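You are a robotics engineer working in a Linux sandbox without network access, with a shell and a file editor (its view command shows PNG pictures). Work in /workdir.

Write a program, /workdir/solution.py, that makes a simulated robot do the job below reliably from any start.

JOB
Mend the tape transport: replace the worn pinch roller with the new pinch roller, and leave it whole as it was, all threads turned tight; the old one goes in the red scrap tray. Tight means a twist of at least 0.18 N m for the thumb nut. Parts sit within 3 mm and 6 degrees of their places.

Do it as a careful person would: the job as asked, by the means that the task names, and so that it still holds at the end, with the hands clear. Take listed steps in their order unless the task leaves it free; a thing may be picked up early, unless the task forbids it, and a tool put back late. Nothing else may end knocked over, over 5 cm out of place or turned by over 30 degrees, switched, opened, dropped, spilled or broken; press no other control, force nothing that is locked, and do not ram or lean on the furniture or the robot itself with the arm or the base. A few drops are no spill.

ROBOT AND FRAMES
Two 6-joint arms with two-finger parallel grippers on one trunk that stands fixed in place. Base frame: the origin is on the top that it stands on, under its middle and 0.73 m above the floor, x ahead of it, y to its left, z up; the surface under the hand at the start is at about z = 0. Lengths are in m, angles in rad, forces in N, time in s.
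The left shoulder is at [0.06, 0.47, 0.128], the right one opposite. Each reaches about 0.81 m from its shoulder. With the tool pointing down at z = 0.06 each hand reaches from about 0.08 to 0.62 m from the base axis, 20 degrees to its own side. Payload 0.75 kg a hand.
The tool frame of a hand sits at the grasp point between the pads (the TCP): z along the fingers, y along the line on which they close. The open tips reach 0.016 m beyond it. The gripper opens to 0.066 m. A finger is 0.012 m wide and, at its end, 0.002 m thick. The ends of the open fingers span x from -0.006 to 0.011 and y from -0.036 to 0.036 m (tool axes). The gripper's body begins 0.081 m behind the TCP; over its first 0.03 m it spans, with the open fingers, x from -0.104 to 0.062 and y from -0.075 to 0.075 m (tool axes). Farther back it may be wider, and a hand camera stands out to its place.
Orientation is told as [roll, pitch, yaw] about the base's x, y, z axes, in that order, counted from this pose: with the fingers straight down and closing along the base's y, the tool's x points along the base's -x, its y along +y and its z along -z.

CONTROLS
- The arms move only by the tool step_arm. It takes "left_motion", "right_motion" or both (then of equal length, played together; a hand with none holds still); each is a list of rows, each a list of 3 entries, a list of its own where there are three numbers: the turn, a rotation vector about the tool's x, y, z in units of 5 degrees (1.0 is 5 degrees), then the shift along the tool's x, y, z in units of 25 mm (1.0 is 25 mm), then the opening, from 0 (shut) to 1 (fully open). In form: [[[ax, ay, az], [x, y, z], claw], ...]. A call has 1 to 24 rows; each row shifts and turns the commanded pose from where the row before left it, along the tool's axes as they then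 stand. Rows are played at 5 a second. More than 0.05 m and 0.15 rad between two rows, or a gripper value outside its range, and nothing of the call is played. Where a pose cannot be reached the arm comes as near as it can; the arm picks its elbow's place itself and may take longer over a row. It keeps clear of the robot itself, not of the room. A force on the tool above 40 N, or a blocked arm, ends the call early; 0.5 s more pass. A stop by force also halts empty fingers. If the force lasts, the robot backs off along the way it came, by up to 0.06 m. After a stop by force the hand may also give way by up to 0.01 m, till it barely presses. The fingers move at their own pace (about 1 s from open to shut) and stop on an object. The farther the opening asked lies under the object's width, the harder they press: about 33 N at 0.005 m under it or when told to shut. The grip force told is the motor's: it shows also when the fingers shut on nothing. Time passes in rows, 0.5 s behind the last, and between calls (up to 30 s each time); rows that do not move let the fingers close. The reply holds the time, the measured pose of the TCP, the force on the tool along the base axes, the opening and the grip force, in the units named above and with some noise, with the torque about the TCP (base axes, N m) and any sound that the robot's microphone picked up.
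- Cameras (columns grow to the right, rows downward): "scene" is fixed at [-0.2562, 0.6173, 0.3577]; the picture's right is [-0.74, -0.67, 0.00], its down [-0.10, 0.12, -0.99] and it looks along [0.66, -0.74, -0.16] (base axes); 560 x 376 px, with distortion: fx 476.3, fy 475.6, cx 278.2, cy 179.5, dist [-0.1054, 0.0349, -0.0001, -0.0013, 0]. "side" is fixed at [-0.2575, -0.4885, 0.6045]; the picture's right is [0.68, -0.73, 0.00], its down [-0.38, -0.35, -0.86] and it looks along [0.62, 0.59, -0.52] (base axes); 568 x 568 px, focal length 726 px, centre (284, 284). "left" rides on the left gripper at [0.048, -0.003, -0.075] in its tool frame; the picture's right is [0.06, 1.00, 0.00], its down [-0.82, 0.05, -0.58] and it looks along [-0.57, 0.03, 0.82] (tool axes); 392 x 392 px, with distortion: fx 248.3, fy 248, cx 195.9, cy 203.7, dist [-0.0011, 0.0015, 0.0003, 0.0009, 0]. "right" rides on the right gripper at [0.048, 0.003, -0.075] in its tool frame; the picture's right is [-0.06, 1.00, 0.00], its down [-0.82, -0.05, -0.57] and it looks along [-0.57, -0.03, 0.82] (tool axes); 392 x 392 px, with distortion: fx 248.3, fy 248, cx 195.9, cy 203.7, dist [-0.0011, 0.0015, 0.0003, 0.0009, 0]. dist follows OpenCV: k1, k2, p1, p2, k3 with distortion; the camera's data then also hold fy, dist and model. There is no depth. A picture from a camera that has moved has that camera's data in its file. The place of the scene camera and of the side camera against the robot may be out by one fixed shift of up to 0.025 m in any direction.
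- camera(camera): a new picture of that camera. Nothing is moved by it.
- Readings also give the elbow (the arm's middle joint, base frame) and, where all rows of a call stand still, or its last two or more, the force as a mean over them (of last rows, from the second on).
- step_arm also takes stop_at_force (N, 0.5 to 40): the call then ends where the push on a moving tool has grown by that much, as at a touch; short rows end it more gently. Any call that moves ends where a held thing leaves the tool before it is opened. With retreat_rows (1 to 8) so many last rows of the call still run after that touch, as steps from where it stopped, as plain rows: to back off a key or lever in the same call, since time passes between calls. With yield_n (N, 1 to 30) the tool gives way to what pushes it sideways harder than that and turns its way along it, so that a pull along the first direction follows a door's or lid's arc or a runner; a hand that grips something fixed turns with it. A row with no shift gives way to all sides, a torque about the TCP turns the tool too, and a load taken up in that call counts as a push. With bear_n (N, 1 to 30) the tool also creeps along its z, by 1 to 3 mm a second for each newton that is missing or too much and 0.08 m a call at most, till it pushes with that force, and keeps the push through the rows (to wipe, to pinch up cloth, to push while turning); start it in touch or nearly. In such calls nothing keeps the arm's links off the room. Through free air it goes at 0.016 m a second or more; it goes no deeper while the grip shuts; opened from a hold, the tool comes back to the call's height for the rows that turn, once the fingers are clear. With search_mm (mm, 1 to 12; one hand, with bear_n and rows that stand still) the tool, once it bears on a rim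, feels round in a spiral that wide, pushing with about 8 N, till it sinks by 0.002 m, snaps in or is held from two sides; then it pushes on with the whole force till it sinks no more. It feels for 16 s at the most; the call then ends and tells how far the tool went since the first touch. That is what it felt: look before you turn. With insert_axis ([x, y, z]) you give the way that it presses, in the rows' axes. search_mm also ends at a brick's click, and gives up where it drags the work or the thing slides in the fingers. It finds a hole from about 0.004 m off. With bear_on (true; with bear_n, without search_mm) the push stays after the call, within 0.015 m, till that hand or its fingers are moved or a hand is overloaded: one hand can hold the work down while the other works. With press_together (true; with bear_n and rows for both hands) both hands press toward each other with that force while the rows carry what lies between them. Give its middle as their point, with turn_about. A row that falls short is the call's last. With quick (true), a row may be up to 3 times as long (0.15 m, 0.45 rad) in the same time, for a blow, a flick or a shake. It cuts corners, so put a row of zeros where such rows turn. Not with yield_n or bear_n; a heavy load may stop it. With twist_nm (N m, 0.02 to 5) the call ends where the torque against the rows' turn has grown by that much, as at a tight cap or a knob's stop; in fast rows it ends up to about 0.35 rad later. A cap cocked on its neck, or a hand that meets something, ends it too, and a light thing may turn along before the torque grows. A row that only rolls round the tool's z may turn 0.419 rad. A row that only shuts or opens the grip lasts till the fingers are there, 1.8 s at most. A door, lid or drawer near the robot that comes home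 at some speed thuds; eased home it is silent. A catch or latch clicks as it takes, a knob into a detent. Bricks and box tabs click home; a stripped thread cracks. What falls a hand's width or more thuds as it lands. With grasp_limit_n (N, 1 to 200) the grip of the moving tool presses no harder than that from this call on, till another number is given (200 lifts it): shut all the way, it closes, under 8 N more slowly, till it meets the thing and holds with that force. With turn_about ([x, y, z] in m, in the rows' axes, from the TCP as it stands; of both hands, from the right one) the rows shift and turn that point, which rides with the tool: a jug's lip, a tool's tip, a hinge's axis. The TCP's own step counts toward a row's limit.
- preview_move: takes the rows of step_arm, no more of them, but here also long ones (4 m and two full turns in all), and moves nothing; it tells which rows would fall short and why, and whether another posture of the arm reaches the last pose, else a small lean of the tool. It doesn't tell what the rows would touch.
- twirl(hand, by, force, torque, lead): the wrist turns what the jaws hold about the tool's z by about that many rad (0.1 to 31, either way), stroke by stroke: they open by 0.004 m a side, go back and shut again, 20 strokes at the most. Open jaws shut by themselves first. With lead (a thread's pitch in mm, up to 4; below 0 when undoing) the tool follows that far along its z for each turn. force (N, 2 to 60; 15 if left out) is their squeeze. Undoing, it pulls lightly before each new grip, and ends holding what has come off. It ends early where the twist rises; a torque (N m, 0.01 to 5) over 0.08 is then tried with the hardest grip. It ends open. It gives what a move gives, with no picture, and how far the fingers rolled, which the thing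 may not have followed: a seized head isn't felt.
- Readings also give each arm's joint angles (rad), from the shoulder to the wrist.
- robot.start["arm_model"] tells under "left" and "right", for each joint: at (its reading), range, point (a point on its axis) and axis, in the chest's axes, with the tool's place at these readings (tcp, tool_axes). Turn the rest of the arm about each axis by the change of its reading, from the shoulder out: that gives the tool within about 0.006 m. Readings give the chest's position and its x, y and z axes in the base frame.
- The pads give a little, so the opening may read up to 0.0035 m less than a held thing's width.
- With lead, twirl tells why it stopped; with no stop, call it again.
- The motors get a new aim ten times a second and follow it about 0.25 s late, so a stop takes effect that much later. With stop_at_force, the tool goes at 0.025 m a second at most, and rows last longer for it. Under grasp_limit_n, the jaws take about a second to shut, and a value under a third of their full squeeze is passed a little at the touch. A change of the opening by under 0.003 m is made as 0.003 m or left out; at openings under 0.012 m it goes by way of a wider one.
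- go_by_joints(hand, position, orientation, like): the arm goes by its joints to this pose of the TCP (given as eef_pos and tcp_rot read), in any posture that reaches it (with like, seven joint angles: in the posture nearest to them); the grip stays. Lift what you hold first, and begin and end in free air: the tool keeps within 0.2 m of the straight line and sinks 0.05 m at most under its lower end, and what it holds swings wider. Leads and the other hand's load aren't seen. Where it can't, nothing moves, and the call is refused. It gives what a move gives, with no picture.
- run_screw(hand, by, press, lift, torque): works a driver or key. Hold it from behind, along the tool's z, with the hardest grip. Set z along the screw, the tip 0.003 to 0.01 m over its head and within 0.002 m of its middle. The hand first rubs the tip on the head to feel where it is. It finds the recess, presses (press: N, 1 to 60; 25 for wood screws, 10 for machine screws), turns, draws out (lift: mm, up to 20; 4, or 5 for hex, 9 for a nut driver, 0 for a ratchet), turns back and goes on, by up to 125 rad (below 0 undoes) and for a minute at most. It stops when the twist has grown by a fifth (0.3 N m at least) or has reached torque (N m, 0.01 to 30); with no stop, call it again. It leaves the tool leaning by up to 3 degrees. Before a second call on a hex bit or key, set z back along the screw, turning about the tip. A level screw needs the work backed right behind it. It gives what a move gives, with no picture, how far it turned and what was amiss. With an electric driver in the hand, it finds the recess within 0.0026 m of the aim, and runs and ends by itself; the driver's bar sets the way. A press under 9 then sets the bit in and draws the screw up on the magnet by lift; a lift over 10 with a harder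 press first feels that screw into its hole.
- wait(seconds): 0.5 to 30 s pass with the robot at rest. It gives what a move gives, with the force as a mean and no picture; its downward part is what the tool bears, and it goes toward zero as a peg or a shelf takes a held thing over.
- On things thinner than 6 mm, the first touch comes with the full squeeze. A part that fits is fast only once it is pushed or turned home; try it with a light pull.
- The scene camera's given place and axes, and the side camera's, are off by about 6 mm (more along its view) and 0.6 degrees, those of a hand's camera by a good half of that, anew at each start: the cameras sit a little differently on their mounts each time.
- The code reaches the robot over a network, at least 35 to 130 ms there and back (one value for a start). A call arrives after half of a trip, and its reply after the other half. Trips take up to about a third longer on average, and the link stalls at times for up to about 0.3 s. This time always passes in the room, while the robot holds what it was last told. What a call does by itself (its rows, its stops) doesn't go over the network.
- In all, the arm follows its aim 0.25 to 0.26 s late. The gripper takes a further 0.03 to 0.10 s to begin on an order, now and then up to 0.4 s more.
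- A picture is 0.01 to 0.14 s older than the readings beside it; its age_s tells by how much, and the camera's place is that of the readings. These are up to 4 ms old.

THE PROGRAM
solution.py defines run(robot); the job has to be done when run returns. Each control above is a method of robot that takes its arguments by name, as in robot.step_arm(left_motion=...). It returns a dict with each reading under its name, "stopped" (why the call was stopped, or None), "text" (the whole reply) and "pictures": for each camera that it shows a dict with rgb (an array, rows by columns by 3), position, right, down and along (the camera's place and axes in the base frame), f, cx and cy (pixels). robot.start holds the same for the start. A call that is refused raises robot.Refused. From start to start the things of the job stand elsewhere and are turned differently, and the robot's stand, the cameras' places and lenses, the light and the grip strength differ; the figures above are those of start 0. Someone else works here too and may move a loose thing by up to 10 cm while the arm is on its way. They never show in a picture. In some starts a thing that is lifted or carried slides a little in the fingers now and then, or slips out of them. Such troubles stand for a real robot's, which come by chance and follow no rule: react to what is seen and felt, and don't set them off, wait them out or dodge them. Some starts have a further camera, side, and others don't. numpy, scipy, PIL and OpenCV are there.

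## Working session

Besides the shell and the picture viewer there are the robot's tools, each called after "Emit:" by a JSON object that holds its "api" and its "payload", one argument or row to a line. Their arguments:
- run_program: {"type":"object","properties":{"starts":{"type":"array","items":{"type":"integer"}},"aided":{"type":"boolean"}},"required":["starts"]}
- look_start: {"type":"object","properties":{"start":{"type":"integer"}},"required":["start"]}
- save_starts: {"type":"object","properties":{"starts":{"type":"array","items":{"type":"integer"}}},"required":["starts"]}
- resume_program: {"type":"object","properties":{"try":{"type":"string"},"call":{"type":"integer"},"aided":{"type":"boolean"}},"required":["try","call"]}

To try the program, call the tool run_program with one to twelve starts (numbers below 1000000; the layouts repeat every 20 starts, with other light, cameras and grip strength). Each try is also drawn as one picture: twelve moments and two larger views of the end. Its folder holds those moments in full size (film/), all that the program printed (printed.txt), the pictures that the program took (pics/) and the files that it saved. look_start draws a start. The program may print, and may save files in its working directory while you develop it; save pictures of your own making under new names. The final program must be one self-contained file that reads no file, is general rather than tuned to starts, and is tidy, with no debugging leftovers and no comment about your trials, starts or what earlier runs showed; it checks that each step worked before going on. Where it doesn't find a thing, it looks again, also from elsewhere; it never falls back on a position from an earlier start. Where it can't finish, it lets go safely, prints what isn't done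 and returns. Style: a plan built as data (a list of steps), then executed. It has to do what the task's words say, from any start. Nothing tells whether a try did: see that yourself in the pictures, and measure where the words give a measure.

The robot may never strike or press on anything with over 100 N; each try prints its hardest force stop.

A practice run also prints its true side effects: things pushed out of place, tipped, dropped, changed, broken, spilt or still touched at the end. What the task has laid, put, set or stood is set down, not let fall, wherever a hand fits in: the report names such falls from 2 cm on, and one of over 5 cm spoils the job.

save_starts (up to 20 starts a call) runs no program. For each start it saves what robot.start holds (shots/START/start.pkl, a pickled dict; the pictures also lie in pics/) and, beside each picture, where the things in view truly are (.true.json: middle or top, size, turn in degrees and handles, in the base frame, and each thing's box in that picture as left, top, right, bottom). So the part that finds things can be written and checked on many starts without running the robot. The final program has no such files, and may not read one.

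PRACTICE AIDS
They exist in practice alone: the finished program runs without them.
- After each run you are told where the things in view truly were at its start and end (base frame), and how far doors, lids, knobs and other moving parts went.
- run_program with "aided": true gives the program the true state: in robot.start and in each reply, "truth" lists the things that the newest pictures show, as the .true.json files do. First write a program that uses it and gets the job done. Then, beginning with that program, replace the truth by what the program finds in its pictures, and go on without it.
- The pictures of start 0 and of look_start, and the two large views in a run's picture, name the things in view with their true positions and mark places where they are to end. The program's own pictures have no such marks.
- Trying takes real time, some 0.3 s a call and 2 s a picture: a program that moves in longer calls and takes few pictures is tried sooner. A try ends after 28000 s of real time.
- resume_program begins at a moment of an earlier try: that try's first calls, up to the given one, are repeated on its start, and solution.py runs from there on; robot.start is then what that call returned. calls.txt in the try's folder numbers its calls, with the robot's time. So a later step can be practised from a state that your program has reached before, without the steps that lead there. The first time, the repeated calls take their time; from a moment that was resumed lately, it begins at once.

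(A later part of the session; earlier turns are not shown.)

View /workdir/v/a.png

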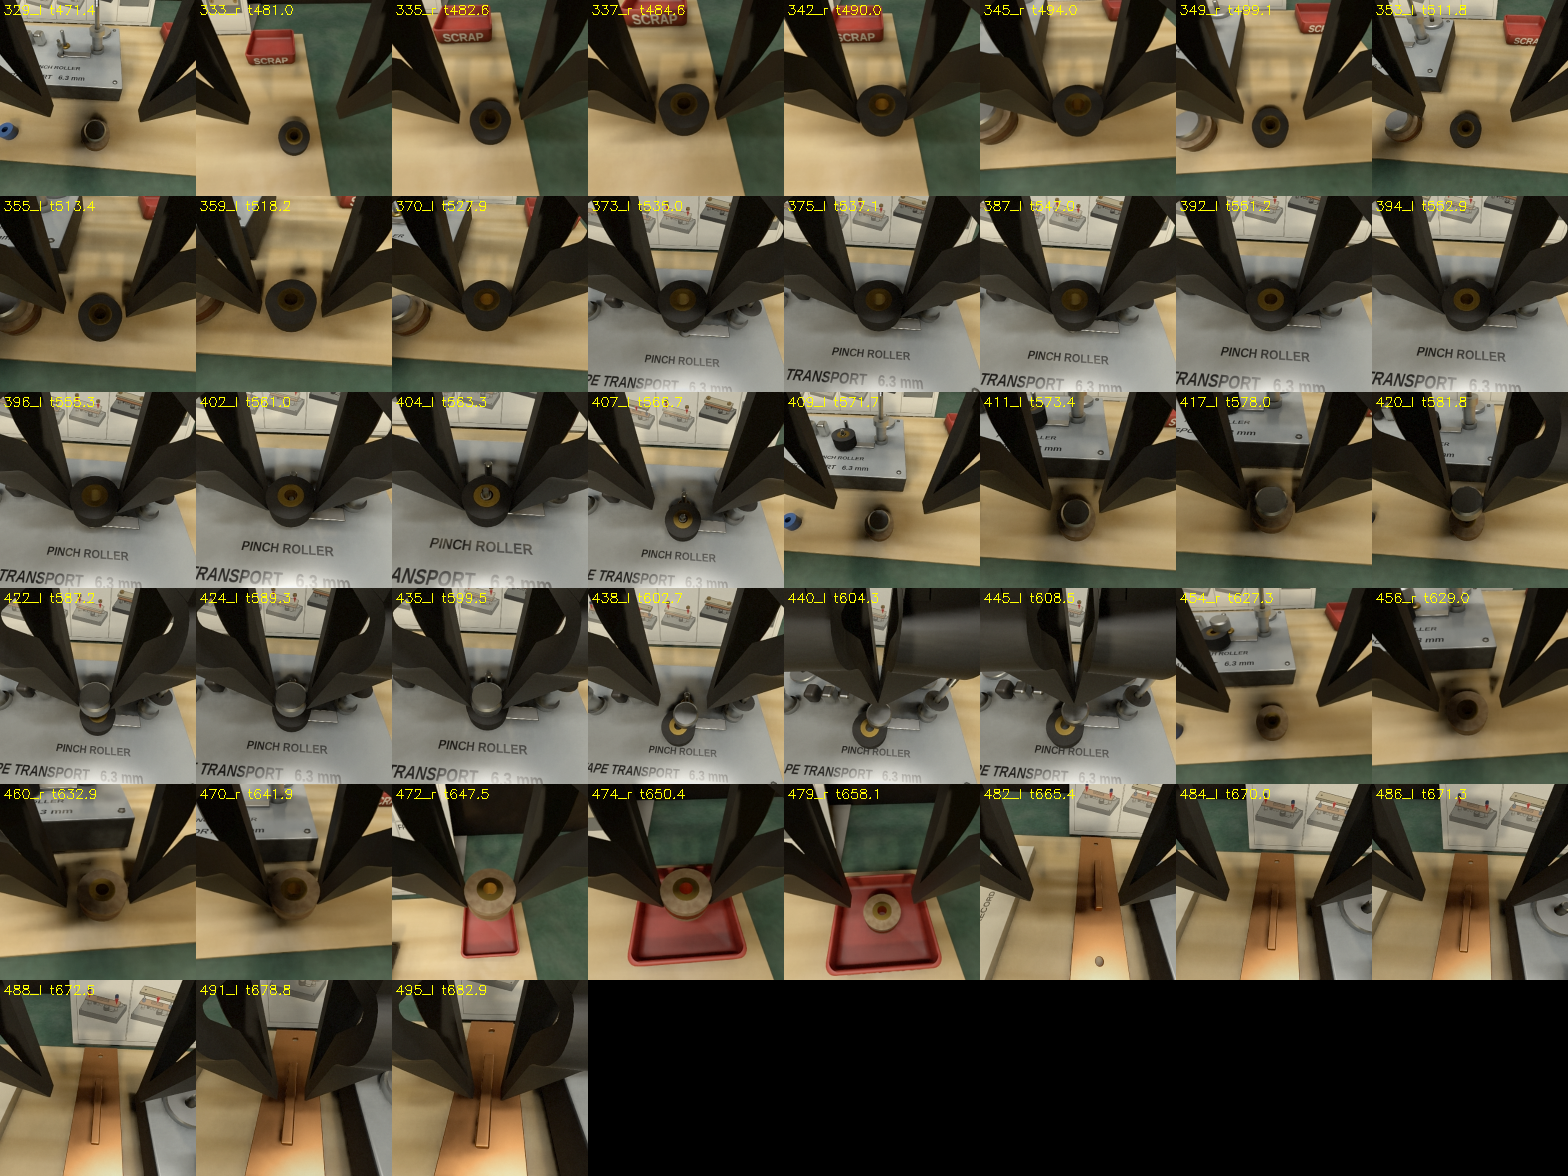

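```bash
cd /workdir && cmp solution.py job.py && wc -l src/*.py && cat src/e_job.py
```

```text
  222 src/a_geometry.py
  217 src/b_vision.py
  274 src/c_arm.py
  393 src/d_world.py
  813 src/e_job.py
 1919 total
# ---------------------------------------------------------------- the job

REACH = 0.585
HIGH, LOW = 0.155, 0.050
STROKE = 2.9
THREAD_TURNS, PITCH = 6.15, 0.001
BINDS, HOLDS, TIGHT = 0.11, 0.22, 0.27
FAVOURED_YAWS = (0.0, 1.2, -1.2, 2.4, -2.4, 0.0)
LOOKOUTS = [(0, 0.17), (-1.3, 0.2), (1.3, 0.2), (0, 0.27), (-2.2, 0.24), (2.2, 0.24)]
PROBES = [(0, 0)] * 4 + [(r * np.cos(a), r * np.sin(a)) for r in (0.0006, 0.0013) for a in TURN * np.arange(5) * 0.4]
LEANS = (-0.82, 0.66)


def gripper_points(opening):
    """Points on the fingers, the gripper's body, its camera and the wrist, in the tool's frame."""
    points = [(x, side * (opening / 2 + out), TIP - up) for side in (-1, 1)
              for up in (0, 0.005, 0.012, 0.02, 0.03, 0.045, 0.06)
              for x in (-0.001 - 0.23 * up, 0.004, min(0.0095 + 0.25 * up, 0.023))
              for out in (0, 0.003 + 0.27 * up)]
    points += product(np.linspace(-0.035, 0.062, 10), np.linspace(-0.075, 0.075, 15), [-0.081])
    points += product(np.linspace(-0.104, -0.045, 7), np.linspace(-0.03, 0.03, 7), [-0.081])
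    points += product([-0.104], np.linspace(-0.03, 0.03, 5), np.linspace(-0.088, -0.13, 7))
    points += product((-0.035, 0.062), np.linspace(-0.075, 0.075, 11), (-0.096, -0.111))
    points += product((-0.04, 0.04), (-0.03, 0, 0.03), np.linspace(-0.125, -0.2, 6))
    points += [(x, y, z) for x, z in ((0.035, -0.065), (0.05, -0.06), (0.065, -0.06), (0.078, -0.08))
               for y in np.linspace(-0.021, 0.021, 5)]
    return np.array(points)


def grasps_on(part, frame, lead):
    """Tool poses, in the part's frame, that take it at this pose, `lead` along the pads from the wrist's axis.

    A leaning tool gets into cramped places, and leaning it the other way turns a toppled part up.
    """
    up = frame[2, :3]
    if not part.round:
        yaws = np.array([-1, 1]) * np.pi / 2
    else:
        yaws = AROUND if tilt_of(frame) < 0.15 else np.arctan2(up[1], up[0]) + np.array([0, np.pi])
    upright = up[2] > 0.7 or not part.round
    grasps = [hand(0, 0, part.tips + TIP, yaw) @ pose((-lead, 0, 0)) for yaw in yaws if upright]
    if part.round and part.fallen or not upright:
        for yaw, lean in product(yaws, LEANS if upright else (0, *LEANS)):
            lean += np.arctan2(up[:2] @ (np.cos(yaw), np.sin(yaw)), up[2])
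            tips = 0.003 * np.sin(2 * lean) - 0.0043, 0, 0.002 + 0.003 * np.sin(lean) ** 8 - TIP
            grasps.append(hand(*part.centre, yaw) @ pitched(lean) @ pose(tips))
    return grasps


def backed(tool, distance):
    """The tool drawn back along its fingers."""
    return tool @ pose((0, 0, -distance))


def way_down(part):
    """The quarter turns by which a held part will lie toppled at best, and the tool's lean for that."""
    lean = np.arctan2(part.local[0, 2], -part.local[2, 2])
    quarters = int(np.sign(lean) * np.ceil((abs(lean) - 1.15) / (np.pi / 2)))
    return quarters, np.clip(lean - quarters * np.pi / 2, *LEANS) * (abs(lean) > 0.3)


def tool_to_lay(part, place, spin):
    """The tool pose that lays a held part on a floor at this place."""
    quarters, lean = way_down(part)
    across = 0 if part.round else yaw_of(pose(axes=DOWN) @ part.local)
    tool = hand(0, 0, 0, yaw_of(place) + spin - across) @ pitched(lean)
    return pose(carry(place @ part.lying(quarters), part.centre) - carry(tool @ part.local, part.centre)) @ tool


def sits_well(part, allowance=0.0):
    """Whether a held part is straight and deep enough in the fingers to be put on."""
    x, _, z = part.local[:3, 3]
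    return (part.local[2, 2] < -np.cos(0.09 + 20 * allowance) and abs(x - 0.003) < 0.0055 + allowance
            and abs(z - TIP - part.tips - 0.0005) < 0.0037 + allowance)


class Job:
    def __init__(self, robot):
        self.sounds = []
        self.arms = {side: Arm(robot, side, self.sounds) for side in ("left", "right")}
        self.world = World(self.arms)
        self.board, self.deck, self.tray = self.world.board, self.world.deck, self.world.tray
        self.parts = self.world.parts
        self.idle_torques = {side: [0.09] * 3 for side in self.arms}
        self.resting, self.favoured_yaw, self.bumps = set(), 0.0, []

    # which arm, and how it gets there

    def arms_for(self, *frames):
        """The arms that reach all these places, or come nearest; the one nearer to the transport first."""
        arms = sorted(self.arms.values(), key=lambda arm: arm.stretch(self.deck.frame))
        limits = [max(REACH, min(arm.stretch(frame) for arm in arms)) for frame in frames]
        return [arm for arm in arms if all(arm.stretch(frame) <= limit for frame, limit in zip(frames, limits))]

    def arm_for(self, frame, *further):
        """The arm for this place, if possible one that reaches the further places too."""
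        return (self.arms_for(frame, *further) or self.arms_for(frame))[0]

    def holder_of(self, part):
        return part.carrier if part.carrier in self.arms.values() else None

    def rest(self, arm):
        if arm.side not in self.resting:
            self.cruise(arm, hand(0.27, 0.7 * arm.pivots[0, 1], 0.24), FULL_OPENING)
            self.resting.add(arm.side)

    def travel(self, arm, goal, opening=None):
        """Moves this arm to the goal once the other is out of the way."""
        self.rest(next(other for other in self.arms.values() if other is not arm))
        self.resting.discard(arm.side)
        self.cruise(arm, goal, opening)

    def cruise(self, arm, goal, opening):
        """Up, across and down, high enough to clear what lies between."""
        load, start = self.world.held_by(arm), arm.frame
        path = carry(inv(self.deck.frame), np.linspace(start[:3, 3], goal[:3, 3], 20)) * (1, 1, 0) + (0, 0, 0.03)
        room = 0.025 + (load.radius if load else 0.015) + 0.2 * max(tilt_of(start), tilt_of(goal))
        height = HIGH if self.deck.face.distance(path).min() < room else LOW
        height += self.board.frame[2, 3] + max(TIP, load.local[2, 3] if load else 0)
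        up, over = (hand(*end[:2, 3], max(height, end[2, 3]), yaw_of(end)) for end in (start, goal))
        legs = [(up, 0.1)] * int(norm(difference(up, start) * np.repeat([1, 0.04], 3)) > 0.004)
        legs += [(over, 0.15 if load else 0.2)] + [(goal, 0.1)] * (not np.allclose(over, goal))
        if norm((goal - start)[:2, 3]) < 0.012 and norm(difference(goal, start)[3:]) < 0.2:
            legs = [(goal, 0.1)]
        self.move(arm, *legs, opening=None if load else opening)

    def move(self, arm, *legs, **options):
        """Leads the tool along the legs. Only a move that is meant to touch may end at a force."""
        arm.move(*legs, **options)
        self.check_hold(arm)
        if arm.hindrance and not (options.get("touching") and "force" in arm.hindrance):
            self.bumps.append(arm.frame)
            raise Trouble(f"the {arm.side} arm was hindered: {arm.hindrance}")

    def check_hold(self, arm):
        part = self.world.held_by(arm)
        if part and (arm.opening < part.width - 0.004 or "left the tool" in arm.hindrance):
            self.write_off(part)
            raise Trouble(f"the {part.name} slipped out of the fingers")

    def write_off(self, part):
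        """Notes that the part, with what rides on it, has fallen somewhere below."""
        for lost in [rider for rider in self.parts.values() if rider.carrier is part] + [part]:
            place = lost.frame[:3, 3]
            height = self.board.frame[2, 3] + self.world.floor_under(lost, place)
            if self.world.is_on_pins(lost, lost.frame):
                height = (self.deck.frame @ lost.seat)[2, 3]
            lost.put(level(*place[:2], height, 0 if lost.round else yaw_of(lost.frame)), self.board)
            lost.astray, lost.fallen, lost.untouched = True, True, False
        self.world.shake_deck(0.001)

    def gaps(self, arm, tool, opening, thing):
        """Distances from the gripper at this pose to all but the thing that it works on."""
        points = carry(tool, gripper_points(opening))
        others = [body for body in self.world.bodies(thing) + self.world.fixtures if body.carrier not in (arm, thing)]
        return np.array([body.distance(points) for body in others])

    def effort(self, arm, tool, opening, thing):
        """What a tool pose costs: by nearness to other things or to a bump, and by facing from the favoured side."""
        crowding = (np.maximum(0, 0.006 - self.gaps(arm, tool, opening, thing)) ** 2).sum() / 0.003 ** 2
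        bumps = sum(norm(difference(tool, bump) * np.repeat([1, 0.08], 3)) < 0.05 for bump in self.bumps)
        yaw = wrapped(yaw_of(tool) - yaw_of(self.deck.frame) - self.favoured_yaw)
        return crowding + 100 * bumps + 0.3 * abs(yaw) + 1000 * (not arm.can_take(tool))

    def best_grasp(self, arm, part, frame, lead=0.003):
        """The cost and the pose, in the part's frame, of the best grasp on a part that lies like this."""
        def cost(grasp):
            askew = np.arccos(np.clip(-grasp[2, 2], -1, 1))
            stranded = not part.round and not arm.can_take(self.deck.frame @ part.seat @ grasp)
            return self.effort(arm, frame @ grasp, part.span, part) + 40 * askew + 10 * stranded

        return min(((cost(grasp), grasp) for grasp in grasps_on(part, frame, lead)), key=lambda pair: pair[0])

    # looking

    def look(self, arm):
        """A picture, from which the place of a held part is measured too."""
        view, part = self.world.look(arm), self.world.held_by(arm)
        if part:
            view.shows_load = self.world.refit_held(view, arm, part)
            self.check_hold(arm)
        return view

    def look_at_deck(self, arm):
        view = self.look(arm)
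        if view.puzzling:
            raise Trouble("the transport is not where it was")
        return view

    def look_around(self, arm, point):
        """Views of the surroundings of a point, from one side after another."""
        for yaw, height in LOOKOUTS:
            yaw += self.favoured_yaw
            ahead = -0.01 if self.world.held_by(arm) else 0.2 * height
            place = point[:2] - ahead * np.array([np.cos(yaw), np.sin(yaw)])
            tool = arm.drawn_in(hand(*np.clip(place, (0.2, -1), (0.42, 1)), height, yaw))
            if arm.can_take(tool):
                self.travel(arm, tool, FULL_OPENING)
                yield self.look(arm)

    def look_closely(self, arm, thing, swing=0.0):
        """A view of a thing from just above it, turned by about this much from the favoured side."""
        def cost(tool):
            miss = abs(wrapped(yaw_of(tool) - yaw_of(arm.frame) - swing))
            return self.effort(arm, tool, FULL_OPENING, thing) + miss * bool(swing)

        yaws = AROUND if thing.round else yaw_of(thing.frame) + np.array([-1, 1]) * np.pi / 2
        place = carry(thing.frame, thing.centre) + (0, 0, 0.053 + TIP)
        self.travel(arm, min((hand(*place, yaw) for yaw in yaws), key=cost), FULL_OPENING)
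        return self.look(arm)

    def search(self, thing, *further):
        """Views, each with the point that it is about: where the thing was last, then all about the board."""
        ahead = 0.07 if thing is self.tray else -0.13
        points = [carry(self.board.frame, (x, y, 0)) for x in (ahead, -ahead) for y in (-0.24, 0.24)]
        for point in [thing.frame[:3, 3]] * (thing.carrier is not None) + points:
            for view in self.look_around(self.arm_for(pose(point), *further), point):
                yield view, point

    def seek(self, thing):
        if not any(self.world.find(view, thing, point, 0.22) for view, point in self.search(thing)):
            raise Trouble(f"the {thing.name} is not to be found")

    def confirm(self, part, *further):
        """Whether a part that has been sighted is also seen there from close by, all round."""
        arm = self.arm_for(part.frame, *further)
        return self.world.agree([self.look_closely(arm, part, swing) for swing in (0, 1.9, 1.9)], part)

    def spot(self, part, *further):
        """Makes sure, from close by, where a loose part lies."""
        known, believed = (part.carrier, part.local), part.frame[:3, 3]
        view = self.look_closely(self.arm_for(part.frame, *further), part)
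        if not part.astray and self.world.refit(view, part):
            return
        part.astray, self.world.phantoms = True, []
        for view, point in chain([(view, believed)], self.search(part, *further)):
            frames = self.world.sightings(view, part, point, 0.16, 0.66)
            for _ in range(2):
                frames = [frame for frame in frames if self.world.could_be(view, part, frame)]
                if not self.world.adopt(part, frames):
                    break
                sighted = carry(part.frame, part.centre)
                if self.confirm(part, *further):
                    part.astray = False
                    return
                self.world.phantoms.append(sighted)
                part.carrier, part.local = known
        part.untouched = False
        raise Trouble(f"the {part.name} is not to be found")

    def inspect(self, arm, part, within):
        """Whether a part on the pins is seen this near to its seat, from here or from two other sides."""
        gaps = []
        for swing in (0, 2.0, 2.0):
            view = self.look_closely(arm, part, swing) if swing else self.look(arm)
            gap = self.world.gap_to_seat(view, part)
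            if gap is not None:
                if gap < within:
                    return True
                gaps.append(gap)
        if gaps:
            part.local = raised(part.seat, np.median(gaps))
        else:
            self.write_off(part)
        return False

    def steer(self, arm, aim, within, height_within=0.0015, thing=None):
        """Brings the tool to aim(), which each new picture may shift."""
        load = self.world.held_by(arm)
        point, lever = (load.local[:3, 3], 0.015 if load.round else 0.082) if load else (np.zeros(3), 0.03)
        for _ in range(4):
            view = self.look_at_deck(arm)
            if thing is not None and thing.carrier is self.board and not self.world.refit(view, thing):
                raise Trouble(f"the {thing.name} is not where it was")
            miss = norm(difference(aim(), arm.frame)[:3] * (1, 1, 0.5))
            if miss > 0.005:
                self.move(arm, (aim(), 0.04))
            arm.settle(aim(), within, height_within, point, lever)
            self.check_hold(arm)
            if miss < 6 * within:
                return

    # taking and leaving

    def has_room(self, arm, part):
        tool = part.frame @ self.best_grasp(arm, part, part.frame)[1]
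        return self.gaps(arm, tool, part.span, part).min() > -0.005

    def surround(self, arm, part, lead=0.003):
        """Puts the open fingers round a part."""
< truncated lines 298-484 >
...> seat + 0.003 and jams < 3:
            before = self.height_of(part)
            self.move(arm, (aim(max(before - 0.016, seat - 0.003)), 0.025), touching=True)
            self.world.shake_deck(0.0005)
            self.look_at_deck(arm)
            if self.height_of(part) > max(before - 0.006, seat + 0.003):
                jams += 1
                self.move(arm, (aim(self.height_of(part) + 0.002), 0.02), touching=True)

    def has_snapped(self):
        return any("snap" in sound for sound in self.sounds)

    def press(self, arm, part):
        """Presses on a part with the shut fingers, harder and harder till it snaps home."""
        local = min((part.seat @ hand(0, 0, part.height + TIP, yaw) @ pose((-0.004, 0, 0)) for yaw in AROUND),
                    key=lambda local: self.effort(arm, self.deck.frame @ local, 0, part))
        self.travel(arm, raised(self.deck.frame @ local, 0.025), 0)
        self.steer(arm, lambda: raised(self.deck.frame @ local, 0.014), 0.0007, 0.003)
        goal = self.deck.frame @ local
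        self.move(arm, (raised(goal, 0.003), 0.012), touching=True)
        for force in range(9, 40, 5):
            joints = arm.reach(raised(goal, arm.frame[2, 3] - goal[2, 3] - 0.002))
            if not arm.play([joints] * 3, touching=True, force=-force) or self.has_snapped():
                break
        arm.play([arm.joints], touching=True)
        self.world.shake_deck(0.001)
        self.move(arm, (raised(arm.frame, 0.04), 0.06), opening=0.04)

    # nuts

    def reach_nut(self, nut):
        """Returns the arm for a nut on its stud, with its fingers round it."""
        arm = self.arm_for(nut.frame)
        if norm((inv(arm.frame) @ nut.frame)[:3, 3] - (0, 0, TIP + nut.tips)) > 0.012:
            self.surround(arm, nut, lead=0)
        return arm

    def wind_back(self, arm, nut, wrist, follow=0.6, lead=0.0):
        """Opens, turns the wrist back and centres the fingers on the nut.

        They follow it up its stud, and keep clear of the cover where it is low.
        """
        height = nut.tips + TIP + max(0.0015, follow * PITCH * min(nut.turns_out, THREAD_TURNS))

        def aim(lead):
            x, y, z = (self.deck.frame @ nut.seat)[:3, 3]
            return hand(x, y, z + height, yaw_of(arm.frame)) @ pose((-lead, 0, 0))

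        joints = arm.rolled(arm.wrist, arm.reach(aim(0)))
        if not arm.play([arm.joints, nut.width + 0.01, joints, arm.rolled(wrist, joints)]):
            raise Trouble(f"the {arm.side} arm was hindered: {arm.hindrance}")
        self.world.shake_deck(0.0004)
        self.steer(arm, lambda: aim(lead), 0.0009, 0.002)

    def turn_nut(self, arm, nut, wrist, **options):
        """Grips the nut on its stud and turns the wrist to this angle. Returns whether it got there."""
        before, joints = arm.wrist, arm.joints
        arm.play([nut.width - 0.007, joints, arm.rolled(wrist, joints)], touching=True, **options)
        self.count_turns(arm, nut, before)
        return not arm.hindrance

    def twist_nut(self, arm, nut, angle):
        """Turns the gripped nut a little tighter. Returns the torque beyond what the wrist shows when idle."""
        before = arm.wrist
        arm.twist(angle)
        self.count_turns(arm, nut, before)
        return arm.torque - np.mean(self.idle_torques[arm.side])

    @staticmethod
    def count_turns(arm, nut, wrist_before):
        nut.turns_out += (arm.wrist - wrist_before) / TURN
        if abs(arm.opening - nut.width) > 0.004:
            raise Trouble(f"the fingers lost the {nut.name}")

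    def comes_off(self, arm, nut):
        """Tries the gripped nut with a light pull. If it comes, the hand holds it."""
        nut.put(raised(self.deck.frame @ nut.seat, PITCH * THREAD_TURNS), arm)
        if self.draw(arm, 0.005, 3):
            nut.turns_out = THREAD_TURNS
            return True
        nut.carrier, nut.local = self.deck, nut.seat
        return False

    def run_down(self, arm, nut):
        """Turns the nut down its stud till it binds, feeling its way over the last part in short strokes."""
        while nut.turns_out > -3:
            self.wind_back(arm, nut, STROKE)
            free = np.clip(TURN * (nut.turns_out - 0.35), 0, 2 * STROKE)
            if not self.turn_nut(arm, nut, STROKE - free, twist_nm=0.25):
                return
            if free > STROKE and arm.torque < 0.3:
                self.idle_torques[arm.side].append(arm.torque)
            room = min(arm.wrist + STROKE, max(TURN * nut.turns_out, 0.65))
            for angle in [0.0] + [0.12] * int(room / 0.12):
                if self.twist_nut(arm, nut, angle) > BINDS and self.twist_nut(arm, nut, 0.0) > BINDS:
                    return
        raise Trouble(f"the {nut.name} turns without getting tight")

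    def firm_up(self, arm, nut):
        """Takes the nut deeper between the pads and twists it step by step. Returns whether it got tight."""
        self.wind_back(arm, nut, np.clip(arm.wrist, 1 - STROKE, STROKE), lead=0.003)
        self.turn_nut(arm, nut, arm.wrist)
        torques = [0.0] * 6
        for _ in range(18):
            torques.append(self.twist_nut(arm, nut, 0.025 if max(torques[-2:]) < TIGHT else 0.008))
            if np.mean(torques[-3:]) > TIGHT or np.mean(torques[-6:]) > HOLDS:
                return True
        return False

    # steps

    def find_transport(self):
        views = [(arm, None) for arm in self.arms.values()]
        views += [(arm, hand(0.24, share * arm.pivots[0, 1], 0.27))
                  for share in (0.3, 0.6) for arm in self.arms.values()]
        for arm, tool in views:
            if tool is not None:
                self.travel(arm, tool, FULL_OPENING)
            if self.world.find_deck(arm.picture(), arm, with_board=True):
                break
        else:
            raise Trouble("the transport is not to be found")
        for arm in reversed(self.arms_for()):
            toward = np.sign(arm.pivots[0, 1] - self.deck.frame[1, 3])
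            for tool in (hand(-0.1, toward * 0.2, 0.23), hand(-0.04, toward * 0.16, 0.19, -toward * 1.3)):
                self.travel(arm, self.deck.frame @ tool, FULL_OPENING)
                self.look(arm)
            if not arm.acquainted:
                raise Trouble(f"the {arm.side} camera does not see the transport")

    def find_loose(self, name):
        self.seek(self.parts.get(name, self.tray))

    def unscrew(self, name):
        nut = self.parts[name]
        if nut.carrier is not self.deck:
            return
        arm, nut.untouched = self.reach_nut(nut), False
        for _ in range(12):
            last = nut.turns_out + 2 * STROKE / TURN > THREAD_TURNS + 0.3
            self.wind_back(arm, nut, -STROKE, follow=1.0 if last else 0.6)
            self.turn_nut(arm, nut, STROKE)
            if last and self.comes_off(arm, nut):
                return self.lift(arm, nut, True)
        raise Trouble(f"the {name} does not come off")

    def lay_aside(self, name):
        """Takes a part off and lays it on the board. One that has fallen is picked up if there is room to grip it."""
        part = self.parts[name]
        if part.carrier is not self.board or part.fallen and self.has_room(self.arm_for(part.frame), part):
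            self.park(self.fetch(part), part)

    def gather(self):
        """Picks up what has fallen where the cover or the shield was in the way."""
        for name in [name for name, part in self.parts.items() if part.fallen]:
            self.lay_aside(name)

    def pull_off(self, name, cap_name):
        """The smooth cap gives the pads too little hold, so it rides off on the rubber roller under it."""
        roller, cap = self.parts[name], self.parts[cap_name]
        if roller.carrier is self.deck:
            arm = self.arm_for(roller.frame)
            self.surround(arm, roller, lead=0.004)
            self.close_on(arm, roller)
            if cap.carrier is self.deck:
                cap.carrier, cap.local, cap.untouched = roller, level(0, 0, roller.height), False
            if not self.draw(arm, 0.010, 30):
                roller.carrier, roller.local = self.deck, roller.seat
                raise Trouble(f"the {cap_name} does not come loose")
            self.lift(arm, roller, True)
        if self.holder_of(roller):
            self.park(roller.carrier, roller, self.arm_for(self.tray.frame))
        if cap.carrier is roller:
            cap.put(cap.frame, self.board)
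            self.spot(cap)
        self.lay_aside(cap_name)
        self.lay_aside(name)
        self.sounds.clear()

    def is_seated(self, part):
        return part.carrier is self.deck and part.local[2, 3] < part.seat[2, 3] + 0.003

    def put_on(self, name):
        part = self.parts[name]
        if self.is_seated(part):
            return
        arm = self.bring(part, self.deck.frame @ part.seat)
        self.lower(arm, part, self.enter(arm, part))
        self.let_go(arm, part, self.deck)
        if not self.inspect(arm, part, 0.003):
            raise Trouble(f"the {name} is not in its place")

    def push_home(self, name):
        self.put_on(name)
        part = self.parts[name]
        arm = self.arm_for(part.frame)
        for _ in range(3):
            if not self.has_snapped():
                self.press(arm, part)
        if not (self.has_snapped() or self.inspect(arm, part, 0.0005)):
            raise Trouble(f"the {name} is not home")

    def is_in_tray(self, part):
        place = carry(inv(self.tray.frame) @ part.frame, part.centre)
        return part.carrier is self.board and np.abs(place).max() < 0.026

    def scrap(self, name):
        part = self.parts[name]
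        if self.is_in_tray(part):
            return
        arm = self.bring(part, self.tray.frame)
        view = next(self.look_around(arm, self.tray.frame[:3, 3]))
        if not (self.world.refit(view, self.tray) or self.world.find(view, self.tray, self.tray.frame[:3, 3], 0.2)):
            self.park(arm, part)
            self.seek(self.tray)
            raise Trouble("the scrap tray was not where it had been")
        if arm.stretch(self.tray.frame) > FULL_STRETCH + 0.01:
            raise Trouble("the scrap tray is out of reach")
        self.set_down(arm, part, lambda: self.tray.frame @ level(0, 0, TRAY_FLOOR), self.tray)
        if not self.is_in_tray(part):
            raise Trouble(f"the {name} is not in the tray")

    def start_nut(self, name):
        """Sets the nut on its stud and turns it till it is seen to sink. In doubt it is tried with a pull."""
        nut = self.parts[name]
        if nut.carrier is not self.deck:
            self.enter(self.bring(nut, self.deck.frame @ nut.seat), nut)
            nut.carrier, nut.local, nut.turns_out = self.deck, nut.seat, THREAD_TURNS
        arm = self.reach_nut(nut)
        for _ in range(4):
            if nut.turns_out > THREAD_TURNS - 2.4:
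                self.wind_back(arm, nut, STROKE, follow=0.5)
                self.turn_nut(arm, nut, -STROKE, force=-6)
        gap = self.world.gap_to_seat(self.look(arm), nut)
        if (gap is None or gap > PITCH * (THREAD_TURNS - 1.5)) and self.comes_off(arm, nut):
            raise Trouble(f"the thread did not take the {name}")

    def tighten(self, name):
        nut = self.parts[name]
        if nut.carrier is not self.deck:
            self.start_nut(name)
        arm = self.reach_nut(nut)
        for _ in range(4):
            self.run_down(arm, nut)
            if self.firm_up(arm, nut):
                self.let_go(arm, nut, self.deck)
                if not self.inspect(arm, nut, 0.002):
                    raise Trouble(f"the {name} is stuck above its seat")
                return
        raise Trouble(f"the {name} does not get tight")

    def clear_hands(self):
        for arm in self.arms.values():
            self.rest(arm)

    # running

    def recover(self, names):
        """Frees the hands from where a step broke off, keeping what they hold, and looks how things stand."""
        for arm in self.arms.values():
            if arm.side in self.resting:
                continue
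            if not self.world.held_by(arm):
                arm.play([arm.joints, min(FULL_OPENING, arm.opening + 0.012)], touching=True)
            above = raised(arm.frame, max(0.01, 0.18 - arm.frame[2, 3]))
            self.move(arm, (above if tilt_of(above) < 0.2 else hand(*above[:3, 3], yaw_of(above)), 0.05))
            self.world.shake_deck(0.002)
            if self.look(arm).puzzling:
                views = self.look_around(arm, self.deck.frame[:3, 3])
                if not any(not view.puzzling or self.world.find_deck(view, arm, with_board=False) for view in views):
                    raise Trouble("the transport is not to be found")
        for part in [self.parts[name] for name in names if name in self.parts]:
            if part.carrier is self.deck and not part.untouched:
                self.inspect(self.arm_for(part.frame), part, 0.002)
            if part.astray:
                self.spot(part)

    def attempt(self, step, *names):
        """Does one step, trying again from another side after trouble. Returns whether it got done."""
        self.bumps.clear()
        for again, yaw in enumerate(FAVOURED_YAWS):
            self.favoured_yaw = yaw
            try:
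                if again:
                    self.recover(names)
                step(self, *names)
                return True
            except (Trouble, np.linalg.LinAlgError) as trouble:
                print(f"{' '.join((step.__name__, *names))}: {trouble}")
        return False

    def give_up(self):
        for arm in self.arms.values():
            part = self.world.held_by(arm)
            if part:
                self.park(arm, part)
        self.clear_hands()


PLAN = [
    (Job.find_transport,),
    (Job.find_loose, "scrap tray"),
    (Job.find_loose, "new roller"),
    (Job.unscrew, "left nut"),
    (Job.lay_aside, "left nut"),
    (Job.unscrew, "right nut"),
    (Job.lay_aside, "right nut"),
    (Job.lay_aside, "cover"),
    (Job.lay_aside, "left spacer"),
    (Job.lay_aside, "right spacer"),
    (Job.lay_aside, "shield"),
    (Job.gather,),
    (Job.pull_off, "worn roller", "cap"),
    (Job.put_on, "new roller"),
    (Job.put_on, "cap"),
    (Job.push_home, "cap"),
    (Job.scrap, "worn roller"),
    (Job.put_on, "shield"),
    (Job.put_on, "right spacer"),
    (Job.put_on, "left spacer"),
    (Job.put_on, "cover"),
    (Job.start_nut, "right nut"),
    (Job.tighten, "right nut"),
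    (Job.start_nut, "left nut"),
    (Job.tighten, "left nut"),
    (Job.clear_hands,),
]


def run(robot):
    job = Job(robot)
    for number, step in enumerate(PLAN):
        if not job.attempt(*step):
            job.attempt(Job.give_up)
            print("Not done:", "; ".join(" ".join((action.__name__, *names)) for action, *names in PLAN[number:]))
            return
    print("The new pinch roller is in, the transport is whole and the worn roller lies in the scrap tray.")
```

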